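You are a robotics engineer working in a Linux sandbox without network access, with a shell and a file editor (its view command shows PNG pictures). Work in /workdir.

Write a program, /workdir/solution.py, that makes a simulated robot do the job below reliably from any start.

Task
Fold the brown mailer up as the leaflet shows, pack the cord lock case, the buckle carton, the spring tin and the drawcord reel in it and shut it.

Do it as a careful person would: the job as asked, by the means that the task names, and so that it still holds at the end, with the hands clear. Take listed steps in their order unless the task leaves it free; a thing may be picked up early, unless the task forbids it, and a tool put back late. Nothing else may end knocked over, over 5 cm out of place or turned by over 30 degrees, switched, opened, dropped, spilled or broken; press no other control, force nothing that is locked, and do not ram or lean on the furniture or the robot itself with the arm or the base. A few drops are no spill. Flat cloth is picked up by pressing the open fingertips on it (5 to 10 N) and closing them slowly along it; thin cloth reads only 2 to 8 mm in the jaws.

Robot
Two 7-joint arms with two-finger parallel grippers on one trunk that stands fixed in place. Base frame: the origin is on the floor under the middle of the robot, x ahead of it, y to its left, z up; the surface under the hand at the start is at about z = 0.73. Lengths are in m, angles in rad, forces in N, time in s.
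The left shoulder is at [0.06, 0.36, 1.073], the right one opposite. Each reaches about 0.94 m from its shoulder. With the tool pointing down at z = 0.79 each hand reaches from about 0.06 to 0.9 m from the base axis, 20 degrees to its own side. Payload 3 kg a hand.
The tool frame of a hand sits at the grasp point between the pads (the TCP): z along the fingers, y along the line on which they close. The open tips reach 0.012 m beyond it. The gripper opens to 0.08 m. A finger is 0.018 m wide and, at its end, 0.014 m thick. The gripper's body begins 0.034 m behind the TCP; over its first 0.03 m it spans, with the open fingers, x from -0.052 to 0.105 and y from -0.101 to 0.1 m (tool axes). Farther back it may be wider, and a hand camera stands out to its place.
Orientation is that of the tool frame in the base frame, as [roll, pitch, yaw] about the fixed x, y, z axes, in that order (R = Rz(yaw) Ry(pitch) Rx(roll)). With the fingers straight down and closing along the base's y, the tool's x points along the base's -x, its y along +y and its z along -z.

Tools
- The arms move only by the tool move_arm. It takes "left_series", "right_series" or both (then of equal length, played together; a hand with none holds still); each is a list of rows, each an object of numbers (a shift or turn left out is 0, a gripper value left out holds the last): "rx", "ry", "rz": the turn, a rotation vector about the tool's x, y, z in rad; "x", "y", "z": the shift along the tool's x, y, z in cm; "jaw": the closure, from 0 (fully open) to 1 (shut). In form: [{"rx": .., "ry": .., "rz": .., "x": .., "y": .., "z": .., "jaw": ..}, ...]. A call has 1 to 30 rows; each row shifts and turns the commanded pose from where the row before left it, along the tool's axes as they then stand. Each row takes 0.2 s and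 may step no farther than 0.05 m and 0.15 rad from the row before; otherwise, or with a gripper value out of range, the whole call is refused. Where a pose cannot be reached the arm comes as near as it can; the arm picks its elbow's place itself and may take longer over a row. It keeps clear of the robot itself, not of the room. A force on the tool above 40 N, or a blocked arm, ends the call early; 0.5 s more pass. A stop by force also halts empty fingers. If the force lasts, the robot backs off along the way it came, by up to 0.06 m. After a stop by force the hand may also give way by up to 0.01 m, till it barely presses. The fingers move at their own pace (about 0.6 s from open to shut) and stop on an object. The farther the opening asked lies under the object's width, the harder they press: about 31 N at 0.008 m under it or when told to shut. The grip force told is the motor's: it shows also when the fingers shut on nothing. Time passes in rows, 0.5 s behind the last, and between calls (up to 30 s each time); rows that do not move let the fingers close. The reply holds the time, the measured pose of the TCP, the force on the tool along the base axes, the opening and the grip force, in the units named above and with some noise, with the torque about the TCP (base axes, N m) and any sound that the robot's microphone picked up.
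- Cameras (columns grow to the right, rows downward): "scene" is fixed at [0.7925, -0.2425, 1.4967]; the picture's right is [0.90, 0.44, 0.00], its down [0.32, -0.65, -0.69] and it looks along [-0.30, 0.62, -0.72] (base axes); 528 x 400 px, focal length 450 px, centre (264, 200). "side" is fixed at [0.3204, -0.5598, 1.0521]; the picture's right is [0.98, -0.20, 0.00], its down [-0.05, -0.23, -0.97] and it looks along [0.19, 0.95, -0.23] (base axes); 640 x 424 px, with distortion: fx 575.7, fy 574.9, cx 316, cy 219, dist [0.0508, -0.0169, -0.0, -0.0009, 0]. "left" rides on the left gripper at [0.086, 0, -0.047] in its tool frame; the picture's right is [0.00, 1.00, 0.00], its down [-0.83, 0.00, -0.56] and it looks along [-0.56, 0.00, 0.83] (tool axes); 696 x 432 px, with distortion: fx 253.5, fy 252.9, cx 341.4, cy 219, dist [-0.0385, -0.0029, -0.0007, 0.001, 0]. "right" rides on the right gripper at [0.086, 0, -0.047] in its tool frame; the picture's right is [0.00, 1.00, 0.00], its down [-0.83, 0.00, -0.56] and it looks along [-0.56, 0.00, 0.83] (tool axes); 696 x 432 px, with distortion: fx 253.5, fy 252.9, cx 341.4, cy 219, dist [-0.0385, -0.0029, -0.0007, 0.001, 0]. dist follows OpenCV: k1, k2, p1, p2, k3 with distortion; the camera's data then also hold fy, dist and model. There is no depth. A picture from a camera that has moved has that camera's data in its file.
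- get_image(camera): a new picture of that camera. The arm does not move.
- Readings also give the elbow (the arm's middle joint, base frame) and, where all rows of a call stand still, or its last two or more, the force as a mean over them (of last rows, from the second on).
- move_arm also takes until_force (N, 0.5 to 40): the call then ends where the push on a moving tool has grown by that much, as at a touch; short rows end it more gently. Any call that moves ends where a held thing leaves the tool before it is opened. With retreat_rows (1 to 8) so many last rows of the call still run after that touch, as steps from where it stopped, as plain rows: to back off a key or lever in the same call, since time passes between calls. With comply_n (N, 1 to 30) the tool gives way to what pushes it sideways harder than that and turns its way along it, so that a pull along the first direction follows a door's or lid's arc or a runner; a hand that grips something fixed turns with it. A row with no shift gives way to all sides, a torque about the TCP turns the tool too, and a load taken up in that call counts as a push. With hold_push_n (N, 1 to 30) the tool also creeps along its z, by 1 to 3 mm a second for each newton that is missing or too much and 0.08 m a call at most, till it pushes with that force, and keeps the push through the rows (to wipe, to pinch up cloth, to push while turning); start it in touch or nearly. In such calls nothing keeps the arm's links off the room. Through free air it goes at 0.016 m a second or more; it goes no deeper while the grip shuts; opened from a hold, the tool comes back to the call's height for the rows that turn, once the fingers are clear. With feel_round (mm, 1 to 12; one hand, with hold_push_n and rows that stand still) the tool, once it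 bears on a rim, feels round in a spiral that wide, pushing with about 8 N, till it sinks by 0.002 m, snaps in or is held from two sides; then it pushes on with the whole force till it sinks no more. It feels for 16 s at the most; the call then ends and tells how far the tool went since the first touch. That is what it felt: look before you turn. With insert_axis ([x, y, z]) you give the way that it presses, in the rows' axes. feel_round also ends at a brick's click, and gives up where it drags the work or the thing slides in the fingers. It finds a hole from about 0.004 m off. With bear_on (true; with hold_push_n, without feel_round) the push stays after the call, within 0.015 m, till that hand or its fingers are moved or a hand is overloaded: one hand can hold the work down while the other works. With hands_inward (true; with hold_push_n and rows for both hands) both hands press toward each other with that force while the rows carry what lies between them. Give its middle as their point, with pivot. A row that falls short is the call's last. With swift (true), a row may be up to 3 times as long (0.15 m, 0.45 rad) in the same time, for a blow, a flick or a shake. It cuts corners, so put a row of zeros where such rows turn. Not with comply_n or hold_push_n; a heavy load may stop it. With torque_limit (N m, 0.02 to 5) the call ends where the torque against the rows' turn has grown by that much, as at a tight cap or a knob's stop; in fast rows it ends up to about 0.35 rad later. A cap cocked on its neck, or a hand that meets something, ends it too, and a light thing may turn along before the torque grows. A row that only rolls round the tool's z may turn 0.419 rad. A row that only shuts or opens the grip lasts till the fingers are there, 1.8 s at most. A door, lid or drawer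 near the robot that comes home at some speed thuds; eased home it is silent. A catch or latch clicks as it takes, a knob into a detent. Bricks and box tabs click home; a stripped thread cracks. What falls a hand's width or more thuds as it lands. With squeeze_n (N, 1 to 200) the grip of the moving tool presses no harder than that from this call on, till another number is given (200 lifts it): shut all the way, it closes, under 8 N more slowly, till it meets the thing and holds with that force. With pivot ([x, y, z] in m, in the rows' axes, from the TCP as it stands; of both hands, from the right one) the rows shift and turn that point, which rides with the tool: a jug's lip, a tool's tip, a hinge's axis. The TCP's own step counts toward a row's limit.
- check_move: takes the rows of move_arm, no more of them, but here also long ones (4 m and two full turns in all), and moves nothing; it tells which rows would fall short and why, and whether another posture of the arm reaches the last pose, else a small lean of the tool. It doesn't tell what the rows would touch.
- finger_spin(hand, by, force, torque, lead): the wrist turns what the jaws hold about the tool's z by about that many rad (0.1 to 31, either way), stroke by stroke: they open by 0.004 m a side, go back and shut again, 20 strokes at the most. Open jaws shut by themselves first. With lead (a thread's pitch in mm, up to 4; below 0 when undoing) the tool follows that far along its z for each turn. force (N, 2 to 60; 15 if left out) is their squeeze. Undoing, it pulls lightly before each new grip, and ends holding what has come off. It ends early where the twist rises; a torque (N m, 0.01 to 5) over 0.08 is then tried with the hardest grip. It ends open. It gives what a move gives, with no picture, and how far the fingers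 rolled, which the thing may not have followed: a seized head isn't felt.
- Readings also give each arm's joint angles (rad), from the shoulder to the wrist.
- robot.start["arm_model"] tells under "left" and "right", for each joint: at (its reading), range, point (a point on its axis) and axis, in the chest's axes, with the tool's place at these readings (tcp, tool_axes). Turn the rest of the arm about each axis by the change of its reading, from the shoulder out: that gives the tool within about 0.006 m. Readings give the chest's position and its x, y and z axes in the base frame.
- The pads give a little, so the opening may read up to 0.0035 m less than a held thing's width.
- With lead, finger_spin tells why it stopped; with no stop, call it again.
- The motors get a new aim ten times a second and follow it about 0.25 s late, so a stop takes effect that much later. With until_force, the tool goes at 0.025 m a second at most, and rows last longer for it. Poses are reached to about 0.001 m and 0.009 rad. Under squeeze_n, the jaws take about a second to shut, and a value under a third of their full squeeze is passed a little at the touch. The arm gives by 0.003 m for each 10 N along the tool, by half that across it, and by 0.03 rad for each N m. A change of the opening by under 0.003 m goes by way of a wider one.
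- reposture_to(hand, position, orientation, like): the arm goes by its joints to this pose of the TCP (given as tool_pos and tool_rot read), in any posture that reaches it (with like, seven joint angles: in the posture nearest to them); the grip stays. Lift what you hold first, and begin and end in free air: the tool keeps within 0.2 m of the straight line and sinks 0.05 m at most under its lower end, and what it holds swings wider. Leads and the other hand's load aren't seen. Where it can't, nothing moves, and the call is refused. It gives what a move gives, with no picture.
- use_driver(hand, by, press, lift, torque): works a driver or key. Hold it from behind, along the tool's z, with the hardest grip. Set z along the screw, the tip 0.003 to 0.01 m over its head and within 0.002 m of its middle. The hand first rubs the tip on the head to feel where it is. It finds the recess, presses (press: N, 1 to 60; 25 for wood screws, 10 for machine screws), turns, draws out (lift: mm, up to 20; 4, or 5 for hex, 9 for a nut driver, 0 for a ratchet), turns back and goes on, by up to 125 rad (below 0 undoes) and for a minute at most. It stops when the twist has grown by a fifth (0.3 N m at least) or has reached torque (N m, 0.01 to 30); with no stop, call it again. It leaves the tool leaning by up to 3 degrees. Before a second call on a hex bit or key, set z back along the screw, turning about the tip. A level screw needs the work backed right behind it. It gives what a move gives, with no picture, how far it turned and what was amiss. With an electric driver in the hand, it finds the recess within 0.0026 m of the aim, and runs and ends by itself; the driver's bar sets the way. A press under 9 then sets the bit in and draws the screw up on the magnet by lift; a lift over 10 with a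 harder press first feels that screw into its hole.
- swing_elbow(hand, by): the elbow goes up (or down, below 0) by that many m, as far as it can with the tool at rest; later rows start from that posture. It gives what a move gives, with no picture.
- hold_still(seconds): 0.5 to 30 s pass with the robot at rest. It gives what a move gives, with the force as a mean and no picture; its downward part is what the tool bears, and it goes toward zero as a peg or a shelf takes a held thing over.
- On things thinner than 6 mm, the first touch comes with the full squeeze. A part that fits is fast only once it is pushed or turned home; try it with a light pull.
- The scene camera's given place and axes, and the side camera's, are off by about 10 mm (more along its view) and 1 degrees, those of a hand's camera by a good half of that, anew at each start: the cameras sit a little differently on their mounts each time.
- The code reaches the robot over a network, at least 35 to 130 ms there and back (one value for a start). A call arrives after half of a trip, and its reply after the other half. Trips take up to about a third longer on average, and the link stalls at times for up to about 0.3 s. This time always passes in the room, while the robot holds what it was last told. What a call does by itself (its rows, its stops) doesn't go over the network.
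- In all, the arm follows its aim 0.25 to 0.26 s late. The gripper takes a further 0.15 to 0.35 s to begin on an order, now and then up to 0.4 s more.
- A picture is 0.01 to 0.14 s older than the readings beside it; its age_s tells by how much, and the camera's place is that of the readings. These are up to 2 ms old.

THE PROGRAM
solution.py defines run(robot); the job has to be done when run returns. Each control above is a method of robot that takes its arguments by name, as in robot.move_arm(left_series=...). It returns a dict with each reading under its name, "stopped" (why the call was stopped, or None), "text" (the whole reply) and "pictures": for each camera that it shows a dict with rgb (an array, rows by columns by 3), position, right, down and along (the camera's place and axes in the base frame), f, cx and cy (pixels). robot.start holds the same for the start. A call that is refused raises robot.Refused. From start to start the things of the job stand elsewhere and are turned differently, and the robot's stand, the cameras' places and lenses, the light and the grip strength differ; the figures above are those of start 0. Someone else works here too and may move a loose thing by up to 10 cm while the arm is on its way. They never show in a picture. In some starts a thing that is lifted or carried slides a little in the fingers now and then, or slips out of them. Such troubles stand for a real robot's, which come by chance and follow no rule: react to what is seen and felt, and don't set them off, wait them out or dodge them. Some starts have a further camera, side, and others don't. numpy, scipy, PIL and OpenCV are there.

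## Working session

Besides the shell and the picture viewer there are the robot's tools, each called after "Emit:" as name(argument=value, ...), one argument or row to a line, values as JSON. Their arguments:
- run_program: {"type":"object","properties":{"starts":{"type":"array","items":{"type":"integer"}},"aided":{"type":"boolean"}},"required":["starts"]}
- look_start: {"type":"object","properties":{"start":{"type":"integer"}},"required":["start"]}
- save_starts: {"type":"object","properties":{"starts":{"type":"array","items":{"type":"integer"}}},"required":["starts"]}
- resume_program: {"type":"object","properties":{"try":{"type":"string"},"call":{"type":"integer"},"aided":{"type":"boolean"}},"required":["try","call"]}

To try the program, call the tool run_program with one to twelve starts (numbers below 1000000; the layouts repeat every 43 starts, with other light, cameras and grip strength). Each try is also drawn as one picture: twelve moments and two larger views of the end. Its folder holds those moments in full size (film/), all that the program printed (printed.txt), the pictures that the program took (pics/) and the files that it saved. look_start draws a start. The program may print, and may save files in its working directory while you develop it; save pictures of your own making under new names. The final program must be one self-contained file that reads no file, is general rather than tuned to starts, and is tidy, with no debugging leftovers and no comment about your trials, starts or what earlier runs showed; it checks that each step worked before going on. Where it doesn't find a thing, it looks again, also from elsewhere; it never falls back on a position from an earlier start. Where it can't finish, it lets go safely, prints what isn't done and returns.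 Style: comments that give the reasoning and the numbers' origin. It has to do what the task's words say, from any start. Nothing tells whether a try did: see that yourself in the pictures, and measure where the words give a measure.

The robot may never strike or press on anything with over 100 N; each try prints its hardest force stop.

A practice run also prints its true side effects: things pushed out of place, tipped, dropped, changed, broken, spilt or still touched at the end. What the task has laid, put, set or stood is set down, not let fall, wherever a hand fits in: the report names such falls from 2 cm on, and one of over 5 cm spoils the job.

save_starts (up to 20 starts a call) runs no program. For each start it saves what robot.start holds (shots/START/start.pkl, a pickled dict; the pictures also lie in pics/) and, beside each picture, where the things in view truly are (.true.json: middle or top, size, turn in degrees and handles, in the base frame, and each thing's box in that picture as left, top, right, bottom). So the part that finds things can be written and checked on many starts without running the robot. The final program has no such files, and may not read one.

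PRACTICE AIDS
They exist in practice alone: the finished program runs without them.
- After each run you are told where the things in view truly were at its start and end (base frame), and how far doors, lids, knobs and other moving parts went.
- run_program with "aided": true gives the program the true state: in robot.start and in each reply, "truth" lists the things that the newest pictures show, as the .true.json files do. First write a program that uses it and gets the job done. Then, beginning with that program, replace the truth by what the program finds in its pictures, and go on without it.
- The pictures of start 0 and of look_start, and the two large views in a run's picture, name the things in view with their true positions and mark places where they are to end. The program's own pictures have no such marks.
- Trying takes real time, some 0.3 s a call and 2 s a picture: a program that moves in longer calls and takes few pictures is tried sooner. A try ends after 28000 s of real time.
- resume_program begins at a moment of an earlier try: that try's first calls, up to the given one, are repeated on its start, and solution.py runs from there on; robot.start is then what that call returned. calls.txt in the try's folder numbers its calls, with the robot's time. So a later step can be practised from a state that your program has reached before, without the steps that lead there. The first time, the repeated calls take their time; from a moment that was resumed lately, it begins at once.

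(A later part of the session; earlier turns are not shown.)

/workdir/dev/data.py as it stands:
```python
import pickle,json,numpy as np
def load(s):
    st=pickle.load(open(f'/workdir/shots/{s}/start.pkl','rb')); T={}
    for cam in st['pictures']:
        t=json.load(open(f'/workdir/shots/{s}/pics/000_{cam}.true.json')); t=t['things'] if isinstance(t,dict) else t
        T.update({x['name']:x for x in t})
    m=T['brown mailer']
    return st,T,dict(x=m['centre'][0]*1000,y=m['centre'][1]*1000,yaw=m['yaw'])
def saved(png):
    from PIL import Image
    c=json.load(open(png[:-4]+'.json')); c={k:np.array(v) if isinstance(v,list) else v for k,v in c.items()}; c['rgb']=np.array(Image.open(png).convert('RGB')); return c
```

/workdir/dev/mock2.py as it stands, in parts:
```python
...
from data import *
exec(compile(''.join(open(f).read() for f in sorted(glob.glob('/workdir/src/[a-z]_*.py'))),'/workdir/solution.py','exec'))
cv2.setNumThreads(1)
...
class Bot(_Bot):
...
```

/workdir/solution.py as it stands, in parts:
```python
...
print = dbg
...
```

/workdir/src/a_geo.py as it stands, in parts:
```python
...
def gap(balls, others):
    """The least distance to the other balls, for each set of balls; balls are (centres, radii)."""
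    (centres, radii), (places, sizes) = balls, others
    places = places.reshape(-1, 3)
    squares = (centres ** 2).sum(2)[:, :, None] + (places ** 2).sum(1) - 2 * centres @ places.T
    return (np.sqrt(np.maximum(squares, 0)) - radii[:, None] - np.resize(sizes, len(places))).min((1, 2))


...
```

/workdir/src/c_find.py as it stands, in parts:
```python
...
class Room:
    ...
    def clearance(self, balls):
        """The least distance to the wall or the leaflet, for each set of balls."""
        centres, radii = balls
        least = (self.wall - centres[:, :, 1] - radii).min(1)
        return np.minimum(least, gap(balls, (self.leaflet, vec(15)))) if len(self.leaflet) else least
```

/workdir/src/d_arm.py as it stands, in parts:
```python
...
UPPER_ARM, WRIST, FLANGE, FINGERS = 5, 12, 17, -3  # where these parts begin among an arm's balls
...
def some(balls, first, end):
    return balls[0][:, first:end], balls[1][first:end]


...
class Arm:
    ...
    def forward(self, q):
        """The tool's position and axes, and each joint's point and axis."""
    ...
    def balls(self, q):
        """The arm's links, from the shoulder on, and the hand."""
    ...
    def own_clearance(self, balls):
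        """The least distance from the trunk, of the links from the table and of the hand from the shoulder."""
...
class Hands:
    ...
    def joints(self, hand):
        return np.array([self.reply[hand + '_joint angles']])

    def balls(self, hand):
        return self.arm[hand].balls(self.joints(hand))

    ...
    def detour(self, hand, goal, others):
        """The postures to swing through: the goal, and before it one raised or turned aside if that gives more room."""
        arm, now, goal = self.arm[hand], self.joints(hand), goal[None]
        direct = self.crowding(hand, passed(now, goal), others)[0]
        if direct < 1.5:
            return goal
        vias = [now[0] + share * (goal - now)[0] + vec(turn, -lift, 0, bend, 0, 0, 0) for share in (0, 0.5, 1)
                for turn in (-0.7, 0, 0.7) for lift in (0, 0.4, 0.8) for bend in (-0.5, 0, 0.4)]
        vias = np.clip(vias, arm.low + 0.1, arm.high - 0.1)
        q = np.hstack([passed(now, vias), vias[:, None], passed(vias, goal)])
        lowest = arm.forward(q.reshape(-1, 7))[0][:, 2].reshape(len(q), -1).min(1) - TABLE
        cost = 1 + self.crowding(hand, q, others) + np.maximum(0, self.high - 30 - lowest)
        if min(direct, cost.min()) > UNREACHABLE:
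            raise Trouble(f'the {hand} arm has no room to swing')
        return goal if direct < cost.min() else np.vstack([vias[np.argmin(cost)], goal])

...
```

```bash
cd /workdir/dev; nproc; (timeout 200 python3 mock2.py -v 18 | tail -22) & (LAST=2 timeout 200 python3 mock2.py -v 8 20 > /tmp/m8.txt; ) ; wait; cat /tmp/m8.txt; sed 's#/workdir/src/#/workdir/bak/src_071/#' mock2.py > mock2_old.py; LAST=2 timeout 200 python3 mock2_old.py -v 8 20
```

```text
2
      ('pick', 1182, 'room') (1, ('wall', 29, 1), array([ 0.9,  0.7, -1. ,  2.2,  0.2,  0.5,  1.3]), array([ 0.4, -0.7,  0. ,  2.8,  0. ,  1. , -1.2]))
      ('pick', 1183, 'room') (1, ('wall', 29, 1), array([ 0.7,  0.9, -0.8,  2.2,  0.3,  0.4,  1.4]), array([ 0.4, -0.7,  0. ,  2.8,  0. ,  1. , -1.2]))
      ('pick', 1184, 'room') (1, ('wall', 29, 1), array([ 0.7,  0.9, -0.8,  2.2,  0.3,  0.3,  1.4]), array([ 0.4, -0.7,  0. ,  2.8,  0. ,  1. , -1.2]))
      ('pick', 1187, 'room') (1, ('wall', 29, 1), array([ 0.7,  0.9, -0.8,  2.2,  0.3,  0.3,  1.4]), array([ 0.4, -0.7,  0. ,  2.8,  0. ,  1. , -1.2]))
1 making room sim 29 cpu 0.9 cost 11.4 gap 218 room 1 slack 0.25 jump 0.43
2 raising the front wall sim 55 cpu 1.5 cost 5.7 gap 24 room 49 slack 0.22 jump 0.25
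      swing tip_up_base right 14 n15 slack 0.29@ 1 3 q6 0.22 jump 0.90 own 126@3 room 222@11 gap 17@ 10 34 12 [ 1.1 -0.2 -0.1  2.7 -0.   0.6 -0.6] [ 0.4  0.3  0.3  2.3  0.1  0.7 -1. ]
3 bending the back crease sim 54 cpu 1.2 cost 14.0 gap 31 room 40 slack 0.27 jump 0.50
4 raising the back wall sim 41 cpu 0.3 cost 3.8 gap 64 room 41 slack 0.36 jump 0.28
      swing hold_lid right 13 n16 slack 0.41@ 15 6 q6 1.03 jump 0.31 own 1@0 room 140@9 gap 259@ 0 7 8 [-1.  -0.7  1.4  2.2  0.8  1.2  1.6] [-1.8 -0.6  2.1  2.1  1.5  1.3  1.1]
5 folding in the left ears sim 73 cpu 1.3 cost 13.0 gap 47 room 40 slack 0.32 jump 0.33
6 folding in the right ears sim 69 cpu 0.9 cost 3.6 gap 54 room 47 slack 0.40 jump 0.36
      swing fold_right_flap right 24 n47 slack 0.34@ 25 3 q6 0.00 jump 0.87 own -1@29 room 200@6 gap 48@ 36 31 38 [-1.6  0.7  2.   2.5 -0.7  1.1 -0.7] [-0.3  0.4  0.8  2.6  0.1  0.2  1. ]
7 rolling in the right wall sim 55 cpu 0.6 cost 23.7 gap 22 room 34 slack 0.07 jump 0.55
8 rolling in the left wall sim 48 cpu 0.6 cost 7.5 gap 14 room 37 slack 0.27 jump 0.40
9 packing the spring tin sim 22 cpu 0.7 cost 1.7 gap 194 room 26 slack 0.27 jump 0.12
10 packing the cord lock case sim 25 cpu 0.4 cost 1.7 gap 194 room 48 slack 0.27 jump 0.15
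11 packing the buckle carton sim 23 cpu 0.4 cost 2.0 gap 209 room 76 slack 0.27 jump 0.24
      swing pick left 14 n29 slack 0.10@ 4 3 q6 0.04 jump 0.24 own 95@7 room 47@6 gap 265@ 28 18 26 [-0.  -0.6  0.   2.8  0.   1.  -0.5] [ 0.3  0.3 -0.   2.6  0.1  0.2  0.2]
{'drawcord reel': {'x': 393.0, 'y': 359.0, 'yaw': 0}} 544.0 246.0
[('<module>', 108), ('<lambda>', 2096), ('pack', 1342), ('put_in', 1289), ('pick', 1168), ('swing', 84), ('swing', 865), ('detour', 855)] {'left': array([[ 2. , -0.1, -1.3,  2.2, -0.2,  1. ,  0.8]]), 'right': array([[-0.1, -1. ,  0. ,  2.8,  0. ,  1.4, -0.1]])}
18 X401/490 Y24 sim 512 cpu 11 [sb]   1:c11r1 3:c14 5:c13 7:c24 !!12 the left arm has no room to swing
0 finding the things sim 18 cpu 1.8 cost 3.9 gap 106 room 15 slack 0.12 jump 0.00
1 making room sim 0 cpu 0.0 cost 0.0 gap 999 room 999 slack 9.00 jump 0.00
      swing raise_front left 36 n11 slack 0.55@ 1 3 q6 0.51 jump 0.34 own 143@5 room 105@5 gap 199@ 1 12 29 [ 0.6 -0.  -0.1  2.5 -0.   0.7 -1.5] [ 0.4  0.5  0.   2.3  1.   0.5 -2.5]
      swing raise_front right 39 n19 slack 0.86@ 5 5 q6 0.29 jump 0.27 own 56@14 room 266@16 gap -3@ 0 35 9 [ 0.6  0.4  0.6  2.  -0.3  0.8 -1.2] [ 1.1  0.7  0.2  1.9 -0.9  0.7 -0.9]
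      ('raise_front', 1442, 'arm') (-3, (9, 35), array([ 0.3,  0.5,  0.1,  2.3,  1. ,  0.5, -2.5]), array([ 0.6,  0.4,  0.6,  2. , -0.3,  0.8, -1.2]))
      ('raise_front', 1446, 'arm') (11, (17, 37), array([ 0.3,  0.5,  0.1,  2.3,  1. ,  0.5, -2.5]), array([ 1. ,  0.7,  0.1,  1.9, -0.8,  0.7, -0.9]))
      ('raise_front', 1448, 'arm') (11, (17, 37), array([ 0.3,  0.5,  0.1,  2.3,  1. ,  0.5, -2.5]), array([ 1. ,  0.7,  0.1,  1.9, -0.8,  0.7, -0.9]))
      ('raise_front', 1449, 'arm') (2, (8, 35), array([ 0.3,  0.5,  0.1,  2.3,  1. ,  0.5, -2.5]), array([ 0.8,  0.4,  0.5,  2. , -0.2,  0.8, -1.4]))
      ('park', 988, 'arm') (-3, (8, 35), array([ 0.3,  0.5,  0.1,  2.3,  1. ,  0.5, -2.5]), array([ 0.8,  0.3,  0.4,  2.1, -0.2,  0.9, -1.2]))
2 raising the front wall sim 55 cpu 4.5 cost 39.4 gap -3 room 100 slack 0.11 jump 0.26
8 X420/490 Y78 sim 73 cpu 6 []   2:c39g-3
0 finding the things sim 18 cpu 1.7 cost 6.4 gap 73 room 100 slack 0.16 jump 0.00
      swing pick left 27 n18 slack 0.01@ 1 3 q6 0.16 jump 0.72 own 7@0 room 129@15 gap 246@ 13 8 13 [-0.7 -0.9  1.   3.   0.9  1.  -0.9] [-2.2 -0.5  2.4  2.6  0.9  0.4 -1.6]
1 making room sim 15 cpu 0.5 cost 27.1 gap 225 room 100 slack 0.01 jump 0.68
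      swing raise_front left 9 n11 slack 0.75@ 0 3 q6 0.66 jump 0.22 own 111@5 room 77@7 gap 242@ 0 12 29 [-0.2  0.2  0.5  2.3 -0.1  0.7 -1.7] [-0.4  0.8  0.6  2.1  0.3  0.7 -2.3]
      swing raise_front right 11 n19 slack 0.54@ 5 1 q6 0.92 jump 0.17 own 115@16 room 252@16 gap 12@ 5 27 17 [ 0.4  0.8  0.9  1.6 -0.7  1.1 -1.3] [ 0.8  1.1  0.5  1.4 -1.   1.1 -0.8]
      ('lift_edge', 1402, 'arm') (8, (17, 27), array([-0.5,  0.8,  0.6,  2.1,  0.3,  0.7, -2.3]), array([ 0.6,  1.2,  0.7,  1.3, -0.8,  1.2, -1.3]))
2 raising the front wall sim 52 cpu 2.5 cost 10.6 gap 8 room 75 slack 0.32 jump 0.14
20 X403/490 Y128 sim 85 cpu 5 [s]   1:c27s0.01j0.7 2:c11g8
0 finding the things sim 18 cpu 1.6 cost 3.9 gap 106 room 15 slack 0.12 jump 0.00
1 making room sim 0 cpu 0.0 cost 0.0 gap 999 room 999 slack 9.00 jump 0.00
      swing raise_front left 36 n11 slack 0.55@ 1 3 q6 0.51 jump 0.34 own 143@5 room 105@5 gap 199@ 1 11 28 [ 0.6 -0.  -0.1  2.5 -0.   0.7 -1.5] [ 0.4  0.5  0.   2.3  1.   0.5 -2.5]
      swing raise_front right 39 n19 slack 0.86@ 5 5 q6 0.29 jump 0.27 own 56@14 room 266@16 gap -3@ 0 34 9 [ 0.6  0.4  0.6  2.  -0.3  0.8 -1.2] [ 1.1  0.7  0.2  1.9 -0.9  0.7 -0.9]
      ('raise_front', 1442, 'arm') (-3, (9, 34), array([ 0.3,  0.5,  0.1,  2.3,  1. ,  0.5, -2.5]), array([ 0.6,  0.4,  0.6,  2. , -0.3,  0.8, -1.2]))
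      ('raise_front', 1446, 'arm') (11, (16, 36), array([ 0.3,  0.5,  0.1,  2.3,  1. ,  0.5, -2.5]), array([ 1. ,  0.7,  0.1,  1.9, -0.8,  0.7, -0.9]))
      ('raise_front', 1448, 'arm') (11, (16, 36), array([ 0.3,  0.5,  0.1,  2.3,  1. ,  0.5, -2.5]), array([ 1. ,  0.7,  0.1,  1.9, -0.8,  0.7, -0.9]))
      ('raise_front', 1449, 'arm') (2, (8, 34), array([ 0.3,  0.5,  0.1,  2.3,  1. ,  0.5, -2.5]), array([ 0.8,  0.4,  0.5,  2. , -0.2,  0.8, -1.4]))
      ('park', 988, 'arm') (-3, (8, 34), array([ 0.3,  0.5,  0.1,  2.3,  1. ,  0.5, -2.5]), array([ 0.8,  0.3,  0.4,  2.1, -0.2,  0.9, -1.2]))
2 raising the front wall sim 55 cpu 3.6 cost 39.4 gap -3 room 100 slack 0.11 jump 0.26
8 X420/490 Y78 sim 73 cpu 5 []   2:c39g-3
0 finding the things sim 18 cpu 1.6 cost 6.4 gap 73 room 100 slack 0.16 jump 0.00
      swing pick left 27 n18 slack 0.01@ 1 3 q6 0.16 jump 0.72 own 7@0 room 129@15 gap 246@ 13 8 12 [-0.7 -0.9  1.   3.   0.9  1.  -0.9] [-2.2 -0.5  2.4  2.6  0.9  0.4 -1.6]
1 making room sim 15 cpu 0.4 cost 26.9 gap 225 room 100 slack 0.01 jump 0.68
      swing raise_front left 9 n11 slack 0.75@ 0 3 q6 0.66 jump 0.22 own 111@5 room 77@7 gap 242@ 0 11 28 [-0.2  0.2  0.5  2.3 -0.1  0.7 -1.7] [-0.4  0.8  0.6  2.1  0.3  0.7 -2.3]
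      swing raise_front right 11 n19 slack 0.54@ 5 1 q6 0.92 jump 0.17 own 115@16 room 252@16 gap 12@ 5 26 16 [ 0.4  0.8  0.9  1.6 -0.7  1.1 -1.3] [ 0.8  1.1  0.5  1.4 -1.   1.1 -0.8]
      ('lift_edge', 1402, 'arm') (8, (16, 26), array([-0.5,  0.8,  0.6,  2.1,  0.3,  0.7, -2.3]), array([ 0.6,  1.2,  0.7,  1.3, -0.8,  1.2, -1.3]))
2 raising the front wall sim 52 cpu 2.1 cost 10.7 gap 8 room 75 slack 0.27 jump 0.14
20 X403/490 Y128 sim 85 cpu 4 [s]   1:c27s0.01j0.7 2:c11g8
```

```bash
cd /workdir; cat src/f_items.py; sed -n 1,137p src/c_find.py
```

```text
# ---------------------------------------------------------------- handling the items
# The left hand does this, since the items lie on its side. A grasp is given in the item's
# frame (x along its length) as the tool's axes and the width that the jaws will read.

GRASP_HEIGHT = 11 + TIP  # the fingertips reach halfway down an item
CARRY_HEIGHT = 45 + TIP  # it is carried 12 mm above the others, so that it has not far to fall


def grasp_pose(item, grasp, height):
    """A leaning hand aims its fingertips at the item, not its TCP."""
    R = rot(Z, item['yaw']) @ grasp[0]
    return vec(item['x'] - 18 * R[0, 2], item['y'] - 18 * R[1, 2], TABLE + height), R


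def at_item(bot, item, grasp, height):
    """The waypoint, in the left hand's frame of work, that has this grasp over the item."""
    return bot.to_frame('left', grasp_pose(item, grasp, height))


def reach_of(name):
    length, width, _ = ITEMS[name]
    return length / 2 if is_round(name) else np.hypot(length, width) / 2


def outline_of(name, item):
    length, width, _ = ITEMS[name]
    angles = np.arange(0, 360, 15)
    ring = np.column_stack([cos(angles), sin(angles), 0 * angles])
    ring = ring if is_round(name) else ring / np.abs(ring).max(1, keepdims=True)
    return (ring * vec(length, width, 0) / 2) @ rot(Z, item['yaw']).T + vec(item['x'], item['y'], TABLE + 20)


def grasp_margin(bot, name, grasp):
    """How much room the hand has at this grasp: from the wall, the leaflet, the mailer, the other items
    and the end of its reach (the wrist, 215 mm behind the TCP, gets 790 mm from the shoulder)."""
    p, R = grasp_pose(bot.items[name], grasp, GRASP_HEIGHT)
    body = some(hand_balls(p[None], R[None]), 0, FINGERS)
    around = np.vstack([outline_of(other, place) for other, place in bot.items.items() if other != name]
                       + [in_room(EDGE_POINTS, bot.state)])
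    margin = min(bot.room.clearance(body)[0], gap(body, (around, vec(0)))[0],
                 765 - np.hypot(*(p - 215 * R[:, 2] - bot.arm['left'].points[0])[:2]))
    x, y, _ = np.abs((around - p) @ upright(R)).T
    # The fingers stand 8 mm off the item and are 13.5 mm thick; 5 mm from them is as good as 10 from a wall.
    return min(margin, 5 + np.maximum(x - 9, y - grasp[1] / 2 - 21.5).min())


def plain_grasps(name):
    """Upright, across the length: the way the item goes into the mailer."""
    return [(down(rot(Z, turn) @ Y), ITEMS[name][0]) for turn in range(0, 360, 30 if is_round(name) else 180)]


def awkward_grasps(name):
    """Also across the width, askew (the jaws turn the item straight) and leaning."""
    length, width, _ = ITEMS[name]
    turns = range(0, 360, 15) if is_round(name) else [t + d for t in range(0, 360, 90) for d in (0, -15, 15)]
    return [(rot(Z, turn) @ lean(Y, tilt) @ down(Y), length if abs(cos(turn)) > 0.7 else width)
            for turn in turns for tilt in (0, -15, 15, -30, 28)]


def pick(bot, name, grasps, onward):
    """Takes the item with the grasp that suits both it and the way onward(grasp); returns that grasp."""
    def way(grasp):
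        item = bot.items[name]
        clear = {**item, 'x': min(item['x'], 740), 'y': min(item['y'], bot.room.wall - 130)}  # where the hand can turn
        return [at_item(bot, place, grasp, z) for place, z in
                ((clear, 150), (item, 130), (item, GRASP_HEIGHT), (item, CARRY_HEIGHT), (clear, CARRY_HEIGHT))] + onward(grasp)

    def effort(grasp):
        return max(0, 15 - grasp_margin(bot, name, grasp)) + 4 * np.linalg.norm(grasp[0][:2, 2])

    bot.release('left')
    for _ in range(3):
        grasp = min(sorted(grasps, key=effort)[:6], key=lambda grasp: effort(grasp) + bot.plan('left', way(grasp))[1])
        bot.clear_for('left', way(grasp))
        bot.swing('left', way(grasp))
        bot.go('left', [(*w, min(80, grasp[1] + 16)) for w in way(grasp)[:2]])
        # A last look from close by, since someone may have moved it.
        was = bot.items[name]
        if not bot.spot(name, [bot.shot('left')], (was['x'] - 110, was['x'] + 110, was['y'] - 110, was['y'] + 110)):
            del bot.items[name]
            raise Trouble(f'the {name} is no longer there')
        item = bot.items[name]
        item['yaw'] = was['yaw'] + wrap(2 * (item['yaw'] - was['yaw'])) / 2
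        if near(was, item, 15, 15):
            break
    else:
        raise Trouble(f'the {name} does not stay put')
    above, low, *lifted = way(grasp)[1:5]
    bot.go('left', [above, moved(low, z=30)])
    bot.go('left', [low], step=8, again=0)
    bot.grip('left', 0)
    if abs(bot.width('left') - grasp[1]) > 6:
        raise Trouble(f'the {name} is not in the jaws')
    bot.go('left', lifted, step=18)
    return grasp


def still_held(bot, name, grasp):
    if abs(bot.width('left') - grasp[1]) > 6:
        raise Trouble(f'the {name} has slipped out')


def swept_by_blank(bot):
    """Level points that the blank passes over on its way to the place of work."""
    if bot.state.get('back', 0) > 40:
        return in_room(EDGE_POINTS, bot.state)[:, :2]
    places = carry_places(bot.state, bot.first_place) + carry_places(bot.first_place, bot.place)
    points = [in_room(EDGE_POINTS, place)[::6, :2] for place in places]
    # The camera of the hand that holds the lid down comes low beside it, and so do the fingers that raise the left flap.
    return np.vstack(points + [vec(bot.first_place['x'] + 165, bot.first_place['y'] + 190)]
                     + [vec(bot.place['x'] + x, bot.place['y'] + y) for x in (-50, -28, -6) for y in (230, 262)])


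def badly_placed(bot, name, swept):
    item = bot.items[name]
    return (np.hypot(*(swept - (item['x'], item['y'])).T).min() < reach_of(name) + 8
            or max(grasp_margin(bot, name, grasp) for grasp in plain_grasps(name)) < 8)


def free_spot(bot, name, swept):
    """A place with room all round, where the item can lie with its length ahead."""
    def worth(spot):
        others = [distance(spot, item) for other, item in bot.items.items() if other != name]
        clear = np.hypot(*(swept - (spot['x'], spot['y'])).T).min()
        return min(others + [115, 2 * clear]) - 0.03 * distance(spot, bot.items[name])

    room = bot.room
    return max(({'x': x, 'y': y, 'yaw': 0} for x in np.arange(max(room.edge + 50, 380), 760, 15)
                for y in np.arange(bot.place['y'] + 200, room.wall - 124, 15)
                if x < room.foot(y + vec(-50, 0, 50)).min() - 100), key=worth)


def shift_item(bot, name, swept):
    """Sets the item down in a free place."""
    spot = free_spot(bot, name, swept)

    def onward(grasp):
        item = bot.items[name]
        ahead = np.degrees(np.arctan2(grasp[0][1, 1], grasp[0][0, 1]))
        askew = wrap(4 * ahead) / 4
        yaw = item['yaw'] + wrap(2 * (-(ahead if is_round(name) else askew) - item['yaw'])) / 2
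        return [at_item(bot, {**spot, 'yaw': yaw}, grasp, z) for z in (CARRY_HEIGHT, GRASP_HEIGHT + 1)]

    bot.set_frame('left', ROOM)
    grasp = pick(bot, name, awkward_grasps(name), onward)
    way = onward(grasp)
    bot.go('left', way[:-1], step=35)
    bot.go('left', way[-1:], step=9, again=0)
    still_held(bot, name, grasp)
    bot.grip('left', min(80, grasp[1] + 14))
    bot.rise('left')
    bot.items[name] = spot


def find_missing(bot, names):
    for name in names:
        if name not in bot.items:
            bot.search(name)


def make_room(bot):
    """Moves the items that lie where the blank is to go, or where they are hard to grasp."""
    find_missing(bot, ITEMS)
    swept = swept_by_blank(bot)
    for name in ITEMS:
        if badly_placed(bot, name, swept):
            shift_item(bot, name, swept)


# Two rows, seen from the front wall, filled from the right. The upright lid keeps the hand from the back row,
# so an item for it is set down in the middle and pushed. name: where it is set down, up to which x and y the floor
# is still bare, and the fingers' x, y and opening as they push it.
PACKING = {'spring tin': ((33, -4), (78, 48), [(33, -38, 14), (33, -32, 14), (47, -3, 14)]),
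           'cord lock case': ((-22, -6), (22, 48), [(-22, -41, 20), (-22, -3, 20)]),
           'buckle carton': ((23, -23), (78, -1), [(-26, -23, 0), (-5, -23, 0)]),
           'drawcord reel': ((-33, -23), (0, -1), [])}


def fingers(x, y, z, opening=None):
    """Upright in the mailer, closing along its length; z is the fingertips' height."""
    return vec(x, y, z + TIP), down(-Y), opening


def put_in(bot, name, x, y):
    def onward(grasp):
        # Round the lid's left wing, then over the wall (61 mm) in front of the lid.
        p, R = at_item(bot, bot.items[name], grasp, CARRY_HEIGHT)
        return [(vec(-270, np.clip(p[1], -60, 120), p[2]), R), fingers(-270, -22, 45), fingers(-160, -22, 45),
                fingers(-160, -22, 85), fingers(x, -22, 85), fingers(x, y, 66), fingers(x, y, 30), fingers(x, y, 18)]

    bring(bot, bot.place)
    find_missing(bot, [name])
    if max(grasp_margin(bot, name, grasp) for grasp in plain_grasps(name)) < 3:
        shift_item(bot, name, swept_by_blank(bot))
    bot.set_frame('left', bot.state)
    grasp = pick(bot, name, plain_grasps(name), onward)
    way = onward(grasp)
    del bot.items[name]
    bot.go('left', way[:-2], step=35)
    # The hand's body clears the walls by 3 mm with the fingertips at 18; the item is then 4 mm above the base.
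    bot.go('left', way[-2:], step=9, again=0)
    still_held(bot, name, grasp)
    bot.grip('left', grasp[1] + 6)
    bot.packed.append(name)


def fallen_in(shot, state, bare):
    """The x, y and yaw in the mailer of whatever hides the part of its floor that should be bare, or None."""
    xs, ys = np.arange(-78, bare[0]), np.arange(-46, bare[1])
    grid = np.stack(np.broadcast_arrays(xs[:, None], ys, 24), 2) @ rot(Z, state['yaw']).T + vec(state['x'], state['y'], TABLE)
    patch = np.uint8(sample(shot.brown, shot.pixels(grid)) < 0.5)
    for operation, size in ((cv2.MORPH_CLOSE, 11), (cv2.MORPH_OPEN, 15)):
        patch = cv2.morphologyEx(patch, operation, np.ones((size, size)), borderValue=0)
    if patch.sum() < 450:  # a third of the smallest item's top
        return None
    (column, row), _, angle = cv2.minAreaRect(cv2.findNonZero(patch))
    return xs[0] + row, ys[0] + column, wrap(-4 * angle) / 4


def draw_into_place(bot, name):
    """If the item has slipped out over the mailer, it may lie in the next one's way or lean on a wall. The
    fingertips bear on its top and draw it to where it belongs; another look tells whether it has followed."""
    goal, bare, _ = PACKING[name]
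    for attempt in range(3):
        bot.approach('left', [fingers(-20, -30, bot.high)])
        lying = fallen_in(bot.shot('left'), bot.state, bare)
        if lying is None:
            return
        x, y, yaw = lying
        # The hand's body has to keep off the lid, which lets it turn by 20 degrees.
        yaw = 0 if is_round(name) else np.clip(yaw, -20, 20)
        if attempt and np.hypot(x - goal[0], y - goal[1]) < 7 and abs(yaw) < 8:
            break
        x, y, top = np.clip(x, -62, 62), np.clip(y, -40, -4), 2 * HALF_CARD + ITEMS[name][2]
        way = [(vec(x, y, z + TIP), rot(Z, yaw) @ down(-Y), 6) for z in (90, 50, top)]
        bot.go('left', way[:2])
        bot.go('left', way[2:], step=5, again=0)
        bot.press('left', 6)
        z = bot.pose('left')[0][2] - TIP
        bot.go('left', [fingers(*goal, z), fingers(*goal, z + 6), fingers(goal[0], -22, 90)], step=7, again=0)
    bot.packed.append(name)


def pack(bot, name):
    (x, y), _, pushes = PACKING[name]
    if name not in bot.items and name not in bot.packed:
        draw_into_place(bot, name)
    if name not in bot.packed:
        put_in(bot, name, x, y)
    elif pushes:
        bot.approach('left', [fingers(x, -22, 90)])
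    else:
        return
    # The fingertips pass over the item at 32 and push it at 18.
    way = [fingers(x, y, 32)]
    if pushes:
        way += [fingers(*pushes[0][:2], 32, pushes[0][2])] * 3 + [fingers(*p[:2], 18, p[2]) for p in pushes]
    bot.go('left', way, step=12)
    p, R = bot.pose('left')
    bot.go('left', [(p + vec(0, -3, 15), R), (vec(p[0], -22, 90), R), (vec(p[0], -30, bot.high), R)])
    bot.look(['left'])


# name: (length, width, height); a round thing has no turn to find.
ITEMS = {'spring tin': (41, 41, 20), 'cord lock case': (64, 44, 22),
         'buckle carton': (62, 40, 21), 'drawcord reel': (42, 42, 21)}
GRID = 1.5


def is_round(name):
    return ITEMS[name][0] == ITEMS[name][1]


def item_looks(name, shot):
    """What tells the item from the table: an image, the height at which the pattern lies, and the least score."""
    if name == 'drawcord reel':
        return np.clip(shot.rosy - 0.3, 0, 0.4) / 0.4, 11, 0.35
    if name == 'spring tin':
        return np.clip(-shot.yellow - 0.15, 0, 0.3) / 0.3, 10, 0.35
    if name == 'cord lock case':
        return np.clip(shot.rosy, -0.1, 0.2) * (np.abs(shot.yellow) < 0.4) / 0.2, 13, 0.15
    return shot.light, 21, 0.08


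def item_pattern(name, yaw):
    """A pattern that sums to nought; its positive and negative parts each weigh one."""
    span = np.arange(-33, 34) * GRID
    u = np.abs(span[:, None] * cos(yaw) + span * sin(yaw))
    v = np.abs(span * cos(yaw) - span[:, None] * sin(yaw))
    length, width, _ = ITEMS[name]
    # Distance outside the item's outline.
    out = np.hypot(u, v) - length / 2 if is_round(name) else np.maximum(u - length / 2, v - width / 2)
    if is_round(name):
        return blur(np.float32((out < 0) / (out < 0).sum() - (out > 12) / (out > 12).sum()), 4)
    if name == 'cord lock case':
        # Two rows of three orange cord locks, 19 mm apart, in a bluish rim.
        high = np.minimum(np.hypot(u, v - 9.5), np.hypot(u - 19, v - 9.5)) < 7
        low = (out > -3) & (out < 4)
    else:
        # A white margin between the darker print and the shade round the carton.
        high = (out < 0) & (out > -6)
        low = ((out > 0) & (out < 7)) | ((u < 22) & (v < 11))
    return blur(np.float32(high / high.sum() - low / low.sum()), 0.7)


def find_item(name, shot, room, state, area):
    """The item's x, y, yaw and score within area = (x from, x to, y from, y to), or None."""
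    image, height, least = item_looks(name, shot)
    xs, ys = (np.arange(low - 33 * GRID, high + 34 * GRID, GRID) for low, high in (area[:2], area[2:]))
    view, seen = shot.from_above(np.float32(image), xs, ys, height)
    # The mailer, the leaflet and the table's edge would mislead, and so would the two bright round things.
    seen &= ~shot.on_mailer(state, xs, ys, height) & (xs[:, None] < room.foot(ys) + 20) & (xs[:, None] > room.edge + 5)
    if is_round(name):
        view = cv2.morphologyEx(view, cv2.MORPH_CLOSE, np.ones((13, 13)))  # fills in the white label
    else:
        bright = np.float32((shot.rosy > 0.5) | (shot.yellow < -0.35))
        seen &= blur(shot.from_above(bright, xs, ys, height)[0], 4) < 0.08
    seen = np.float32(seen)
    # What isn't seen takes the shade of its surroundings.
    view = view * seen + (1 - seen) * blur(view * seen, 8) / np.maximum(blur(seen, 8), 1e-4)
    possible = (cv2.blur(seen, (31, 31)) > 0.85) & room.on_table(xs[:, None], ys, 5)
    yaws = [0] if is_round(name) else np.arange(0, 180, 6)
    scores = np.array([cv2.matchTemplate(view, item_pattern(name, yaw), cv2.TM_CCORR) for yaw in yaws])
    scores *= possible[33:-33, 33:-33]
    k, row, column = np.unravel_index(np.argmax(scores), scores.shape)
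    best = scores[k, row, column]
    if best < least:
        return None
    # The middle of the peak is steadier than its top.
    turns = np.arange(-3, 4) if len(yaws) > 1 else np.zeros(1, int)
    near = np.pad(scores, ((0, 0), (5, 5), (5, 5)))[(k + turns) % len(yaws), row:row + 11, column:column + 11]
    weights = np.maximum(near - 0.85 * best, 0)
    dk, dr, dc = ((weights * (i - i.mean())).sum() / weights.sum() for i in np.indices(near.shape))
    return {'x': xs[row + 33] + dr * GRID, 'y': ys[column + 33] + dc * GRID, 'yaw': 6 * (k + dk), 'score': best}


class Room:
    """What bounds the free table: its front edge, the wall on the left and the leaflet at the back."""

    XS, YS = np.arange(150, 1050, 2.0), np.arange(-450, 850, 2.0)

    def __init__(self, shots, blank):
        xs, ys = self.XS, self.YS
        # The floor is darker than the table. The robot's stand is darker still, so the edge is the farthest clear step.
        steps = self.all_along(np.hstack([s[:, np.abs(ys - blank['y']) < 350] for s in self.slopes(shots, 0)]))
        steps *= xs < blank['x']
        self.edge = float(xs[(steps >= min(0.025, steps.max())) & (steps >= np.roll(steps, 1))].max())
        # The wall throws a dark seam some 22 mm before its face.
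        steps = self.all_along(np.vstack([-s[np.abs(xs - self.edge - 200) < 180] for s in self.slopes(shots, 1)]).T)
        self.wall = float(ys[np.argmax(steps * (ys > blank['y'] + 250))]) + 22
        self.feet = self.leaflet_foot(shots, blank)
        # The leaflet is 265 mm high and leans back by 0.6 of its height.
        self.leaflet = np.array([(x + 0.6 * z + 15, y, TABLE + z) for x, y in zip(self.feet[::20], ys[::20])
                                 if x < xs[-1] for z in range(25, 266, 40)]).reshape(-1, 3)

    def slopes(self, shots, axis):
        """Each shot's change of brightness along the axis; NaN where there is card or no view."""
        for shot in shots:
            light, seen = shot.from_above(shot.light, self.XS, self.YS)
            bare = seen & (shot.from_above(shot.brown, self.XS, self.YS)[0] < 0.5)
            bare = cv2.erode(np.uint8(bare), np.ones((9, 9))) > 0
            yield np.where(bare, np.gradient(blur(light, 1.5), axis=axis), np.nan)

    @staticmethod
    def all_along(values):
        """Each row's median, or 0 where too little of the row was seen."""
        counted = np.isfinite(values).sum(1) > 40
        typical = np.zeros(len(values))
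        typical[counted] = np.nanmedian(values[counted], axis=1)
        return typical

    def leaflet_foot(self, shots, blank):
        """For each y, where the leaflet stands: 30 mm before the nearest of its brown drawings."""
        xs, ys = self.XS, self.YS
        drawn = np.zeros((len(xs), len(ys)), bool)
        for shot in shots:
            brown, seen = shot.from_above(shot.brown * (shot.rosy > 0.05), xs, ys)
            patches = np.uint8(seen & (brown > 0.7) & ~shot.on_mailer(blank, xs, ys, 0, 15))
            drawn |= cv2.morphologyEx(patches, cv2.MORPH_OPEN, np.ones((13, 13))) > 0
        drawn &= (xs[:, None] > self.edge + 370) & (ys > self.wall - 720) & (ys < self.wall - 30)
        nearest = np.float32(np.where(drawn.any(0), xs[drawn.argmax(0)] - 30, xs[-1]))
        # The sheet goes on between the drawings and 50 mm beyond them; to the right stands another like it.
        feet = cv2.erode(nearest[None], np.ones((1, 51)))[0]
        right = ys < self.wall - 560
        feet[right] = np.minimum(feet[right], feet[~right][:75].min())
        return feet

    def foot(self, y):
        return np.interp(y, self.YS, self.feet)

    def on_table(self, x, y, margin):
        return (x > self.edge + margin) & (x < self.foot(y) - margin) & (y < self.wall - margin)

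    def clearance(self, balls):
        """The least distance to the wall or the leaflet, for each set of balls."""
        centres, radii = balls
        least = (self.wall - centres[:, :, 1] - radii).min(1)
        return np.minimum(least, gap(balls, (self.leaflet, vec(15)))) if len(self.leaflet) else least
```

```bash
cd /workdir/dev; cat > x_m18.py <<'E'
_det=Bot.detour
def det(s,hand,goal,others):
    try: return _det(s,hand,goal,others)
    except Trouble:
        a=s.arm[hand]; now=s.joints(hand); np.set_printoptions(precision=2); print(now,goal)
        for u in np.linspace(0,1,26):
            q=now+(goal-now)*u; b=a.balls(q); bb=some(b,UPPER_ARM,FINGERS); w=s.room.wall-bb[0][0,:,1]-bb[1]
            print(round(u,2),s.room.clearance(bb),w.argmin()+5,a.own_clearance(b),gap(b,others),a.forward(q)[0][0])
        raise
Bot.detour=det
E
X=x_m18.py python3 mock2.py 18; python3 mock2_old.py 18
```

```text
[[ 1.97 -0.13 -1.26  2.22 -0.15  0.96  0.8 ]] [-0.03 -0.64  0.03  2.78  0.02  1.   -0.54]
0.0 [76.06] 6 [220.41] [237.41] [ 460.     29.   1030.62]
0.04 [68.84] 6 [228.69] [251.75] [ 461.51   43.47 1027.43]
0.08 [61.35] 7 [236.67] [265.61] [ 462.53   57.68 1025.23]
0.12 [51.53] 7 [244.24] [279.07] [ 463.1    71.66 1023.92]
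0.16 [41.9] 7 [251.31] [291.99] [ 463.27   85.43 1023.4 ]
0.2 [32.59] 7 [257.79] [304.57] [ 463.07   99.01 1023.57]
0.24 [23.73] 7 [263.6] [316.91] [ 462.54  112.44 1024.34]
0.28 [15.44] 7 [268.69] [329.06] [ 461.68  125.73 1025.6 ]
0.32 [7.84] 7 [270.09] [341.08] [ 460.51  138.91 1027.24]
0.36 [1.03] 7 [261.59] [352.99] [ 459.03  151.99 1029.16]
0.4 [-4.86] 7 [253.34] [364.82] [ 457.26  164.99 1031.26]
0.44 [-9.73] 7 [245.34] [376.56] [ 455.18  177.94 1033.44]
0.48 [-13.5] 7 [237.59] [388.24] [ 452.81  190.83 1035.6 ]
0.52 [-16.07] 7 [230.09] [399.85] [ 450.13  203.67 1037.66]
0.56 [-17.37] 7 [222.84] [411.39] [ 447.15  216.48 1039.52]
0.6 [-17.33] 7 [215.83] [422.86] [ 443.87  229.27 1041.1 ]
0.64 [-15.9] 7 [209.06] [434.27] [ 440.29  242.04 1042.35]
0.68 [-13.05] 7 [202.54] [445.62] [ 436.41  254.8  1043.19]
0.72 [-8.74] 7 [196.25] [456.48] [ 432.22  267.58 1043.56]
0.76 [-2.97] 7 [190.21] [453.75] [ 427.71  280.38 1043.43]
0.8 [4.25] 7 [184.4] [451.42] [ 422.88  293.23 1042.75]
0.84 [12.9] 7 [178.83] [449.51] [ 417.71  306.16 1041.5 ]
0.88 [22.94] 7 [173.5] [448.04] [ 412.18  319.17 1039.67]
0.92 [34.32] 7 [168.41] [447.01] [ 406.24  332.31 1037.24]
0.96 [46.95] 7 [163.55] [446.45] [ 399.87  345.58 1034.22]
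1.0 [60.75] 7 [158.94] [446.34] [ 393.    359.   1030.62]
18 X401/490 Y24 sim 512 cpu 9 [sb]   1:c11r1 3:c14 5:c13 7:c24 !!12 the left arm has no room to swing
18 X401/490 Y24 sim 512 cpu 8 [sb]   1:c11r1 3:c14 5:c11 7:c24 !!12 the left arm has no room to swing
```

```bash
cd /workdir/dev; cat ed.py | head -30; cat tail.py; sed -i 's/for lift in (0, 0.4, 0.8) for bend/for lift in (-0.4, 0, 0.4, 0.8) for bend/' ../src/d_arm.py; grep -n "for lift in" ../src/d_arm.py; python3 mock2.py 18
```

```text
def sub(f,a,b):
    f='/workdir/'+f; s=open(f).read(); assert s.count(a)==1,(f,a,s.count(a)); open(f,'w').write(s.replace(a,b))
def between(f,a,b,new):
    f='/workdir/'+f; s=open(f).read(); assert s.count(a)==1,(f,a,s.count(a)); i=s.index(a); j=s.index(b,i) if b else len(s); open(f,'w').write(s[:i]+new+s[j:])


# ================= DEV ONLY =================
import pickle, time, json, os, sys, linecache
SLOW = __SLOW__
np.set_printoptions(precision=1, suppress=True, linewidth=200)
LAST = __LAST__
RESUME = __RESUME__
AID = __AID__
TN = {'front wall': 'front', 'back wall': 'back', 'tuck flap': 'tuck', 'left lid wing': 'left wing', 'right lid wing': 'right wing'}
AB = {'base': 'R', 'front': 'F', 'back': 'B', 'lid': 'L', 'tuck': 'T'}
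for s_ in ('left', 'right'):
    for a_, b_ in (('outer wall', 'O'), ('wall top', 'P'), ('inner wall', 'I'), ('front ear', 'fe'), ('back ear', 'be'), ('wing', 'W')): AB[s_ + ' ' + a_] = s_[0] + b_
DBG = []
def dbg(*a): DBG.append(' '.join(map(str, a)))
_print = print
print = dbg
class Count:
    def __init__(s, robot): s._r = robot; s.n = 0; s.Refused = robot.Refused; s.start = robot.start; s.T = {}; s.fresh = set(); s.note(robot.start); s.clock = 0
    def note(s, r):
        t = r.get('truth') or []; t = t['things'] if isinstance(t, dict) else t
        s.T.update({x['name']: x for x in t}); s.fresh = {x['name'] for x in t}; s.clock = float((re.search(r'(?:clock|time)\D{0,4}([\d.]+)', r.get('text', '')) or [0, s.__dict__.get('clock', 0)])[1])
    def __getattr__(s, name):
        def call(**kw):
            s.n += 1; r = getattr(s._r, name)(**kw); s.note(r)
            notes = [l for l in r['text'].split('\n') if l and not l.startswith(('clock', 'left_', 'right_', 'chest', 'left joints allow', 'right joints allow', 'stopped', 'stops so far', 'picture'))]
            if notes and name != 'get_image': dbg(f'[{s.n}] NOTE', notes)
            if r.get('stopped'): dbg(f'[{s.n}] STOP', r['stopped'][:150])
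            return r
        return call
    def true(s):
        m = s.T.get('brown mailer')
        if not m: return None
        st = {'x': m['centre'][0] * 1000, 'y': m['centre'][1] * 1000, 'yaw': m['yaw'], 'base': m['tilt']}
        for n, t in s.T.items():
            k = TN.get(n[13:], n[13:])
            if 'now' in t and k in AB: st[k] = t['now']
        return st
_Bot = Bot
class Bot(_Bot):
    def say(s, *a): dbg(f'[{s.robot.n}]', *a)
    def angles(s, hand):
        t = s.robot.true()
        if not t: return ''
        m = s.robot.T['brown mailer']; R, o = s.frame[hand]; d = R.T @ (np.array(m['centre']) * 1000 - o)
        return ' '.join(f"{AB[k]}={v:.0f}{'' if any(TN.get(n[13:], n[13:]) == k for n in s.robot.fresh) else '?'}" for k, v in t.items() if k in AB and k != 'base' and abs(v) > 2.5) + f" M({d[0]:.0f},{d[1]:.0f},{d[2]:.0f}) y{wrap(m['yaw'] - np.degrees(np.arctan2(R[1, 0], R[0, 0]))):.0f} t{m['tilt']}"
    def together(s, ways, *a, **kw):
        f = sys._getframe(1)
        while f.f_code.co_name in ('go', 'grip', 'shift', 'rise', 'together'): f = f.f_back
        src = linecache.getline('solution.py', f.f_lineno).strip(); n = len(next(iter(ways.values())))
        for key, (chunk, cams) in SLOW.items():
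            if not kw.pop('whole', 0) and n > chunk and eval(key, {'fn': f.f_code.co_name, 'src': src, 'n': n, **f.f_locals}):
                for i in range(0, n, chunk):
                    s.together({h: w[i:i + chunk] for h, w in ways.items()}, *a, **kw)
                    for c in cams: s.robot.get_image(camera=c); s.say("      pic", s.angles("left"))
                return
        try: super().together(ways, *a, **kw)
        finally:
            for h in ways: s.say('   ', f'{f.f_code.co_name}:{f.f_lineno}', h[0], np.round(s.pose(h)[0]).astype(int), 'e', s.short(h), 'F', s.force(h), 'w', round(s.width(h), 1), '|', s.angles(h), 'q', np.array2string(s.joints(h)[0], precision=2))
    def swing(s, hand, way, leave_room=None):
        s.lastplan = None
        try: super().swing(hand, way, leave_room)
        except Exception: s.say('   swing FAILED', hand, s.lastplan and s.lastplan[1], s.joints(hand)); raise
        q, c = s.lastplan
        s.say('   swing', hand[0], f'cost {c:.1f}', q[0], '' if np.abs(q[0] - s.joints(hand)[0]).max() < 0.15 else f'DIFFERS {s.joints(hand)[0]}')
    def plan(s, *a):
        s.lastplan = super().plan(*a); return s.lastplan
    def shot(s, hand, picture=None):
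        picture = s.robot.get_image(camera=hand)['pictures'][hand]
        s.taken.append(dict(n=s.robot.n, hand=hand, reply={k: v for k, v in s.reply.items() if k.startswith(('left', 'right'))}, true=s.robot.true(), things={k: v for k, v in s.robot.T.items() if k in ITEMS}))
        return super().shot(hand, picture)
    def report(s, t, share, prior, doubt, hands):
        e = {k: wrap(s.state.get(k, 0) - t.get(k, 0)) if k not in 'xy' else s.state[k] - t[k] for k in s.state}
        d = rot(Z, -t['yaw']) @ vec(e['x'], e['y'], 0)
        s.say('LOOK', ''.join(h[0] for h in hands), f"{share:.2f} err({d[0]:.1f},{d[1]:.1f}) {e['yaw']:.1f}", ' '.join(f'{AB[k]}{s.state[k]:.0f}({e[k]:+.0f})' for k in e if k in AB and (abs(e[k]) > 2.5 or k in doubt)))
        return e, d
    def look(s, hands, doubt=None):
        prior = dict(s.state); t0 = time.time(); fail = None
        try: super().look(hands, doubt)
        except Trouble as e: fail = e
        t = s.robot.true(); s.looks.append(dict(n=s.robot.n, count=len(hands), prior=prior, doubt=doubt or {}, got=dict(s.state), share=SHARE[0]))
        if t:
            e, d = s.report(t, SHARE[0], prior, doubt or {}, hands)
            if AID and (fail or np.abs(d).max() > 4 or abs(e['yaw']) > 2.5 or any(abs(e[k]) > 12 and not ('ear' in k and min(s.state[k], t.get(k, 0)) > 55) for k in (doubt or {}))):
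                s.say('!!! AIDED', fail); fail = None; s.expect({k: v for k, v in t.items() if k in 'x y yaw' or k in (doubt or {})})
                for h in hands: s.set_frame(h, s.state)
        else: s.say('LOOK', f'{SHARE[0]:.2f}', {AB.get(k, k): round(v) for k, v in s.state.items()})
        if fail: raise fail
    def spot(s, name, shots, area):
        ok = super().spot(name, shots, area); t = s.robot.T.get(name)
        if ok and t: i = s.items[name]; s.say('SPOT', name, f"({i['x']:.0f},{i['y']:.0f}) err({i['x'] - t['centre'][0] * 1000:.1f},{i['y'] - t['centre'][1] * 1000:.1f}) {0 if is_round(name) else wrap(2 * (i['yaw'] - t['yaw'])) / 2:.0f} score {i['score']:.2f}")
        else: s.say('SPOT', name, ok and s.items[name])
        return ok
SHARE = [0]; _fit = fit_mailer
def fit_mailer(*a):
    r = _fit(*a); SHARE[0] = r[1]; return r
KEEP = ('gripped_at', 'shunned', 'came_from', 'aim', 'frame', 'room', 'high', 'mount', 'state', 'items', 'holding', 'packed', 'settled', 'first_place', 'place')
def run(robot):
    t0 = time.time(); r = Count(robot); first = 0
    if RESUME:
        log = pickle.load(open(f'/workdir/runs/{RESUME[0]}/log.pkl', 'rb')); first = RESUME[1]
        r.start = {**robot.start, **log['model']}
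    bot = Bot(r); bot.taken = []; bot.looks = []; marks = {}
    if RESUME:
        m = log['marks'][first]; room = Room.__new__(Room); room.__dict__ = m['room']; m['room'] = room; r.T = {**m.pop('T'), **r.T}; m.pop('n'); bot.__dict__.update(m)
    try:
        for number, (name, step) in list(enumerate(STEPS))[first:LAST + 1]:
            bot.say(f'=== {number} {name} t={r.clock:.0f} real {time.time() - t0:.0f}')
            if number: marks[number] = pickle.loads(pickle.dumps({**{k: getattr(bot, k) for k in KEEP}, 'room': bot.room.__dict__, 'T': r.T, 'n': r.n}))
            if not achieve(bot, name, step): print('Not done:', name); break
            if number == 0:
                bot.say('room', bot.room.edge, bot.room.wall, bot.room.foot(bot.place['y']), bot.first_place, bot.place, bot.mount)
                if r.true(): bot.report(r.true(), 0, {}, {}, '')
        else:
            if LAST + 1 < len(STEPS): marks[LAST + 1] = pickle.loads(pickle.dumps({**{k: getattr(bot, k) for k in KEEP}, 'room': bot.room.__dict__, 'T': r.T, 'n': r.n}))
    finally:
        bot.say(f'=== end t={r.clock:.0f} real {time.time() - t0:.0f}', bot.angles('left'))
        open('dbg.txt', 'w').write('\n'.join(DBG) + '\n'); _print(DBG[-1][:60])
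        pickle.dump(dict(marks=marks, taken=bot.taken, looks=bot.looks, mount=bot.mount, model={k: r.start[k] for k in ('arm_model', 'chest position', 'chest axes')}), open('log.pkl', 'wb'))
ATTEMPTS = __ATTEMPTS__

__EXTRA__
346:                for turn in (-0.7, 0, 0.7) for lift in (-0.4, 0, 0.4, 0.8) for bend in (-0.5, 0, 0.4)]
18 X401/490 Y24 sim 655 cpu 11 [sb]   1:c11r1 3:c14 5:c13 7:c24 12:c14
```

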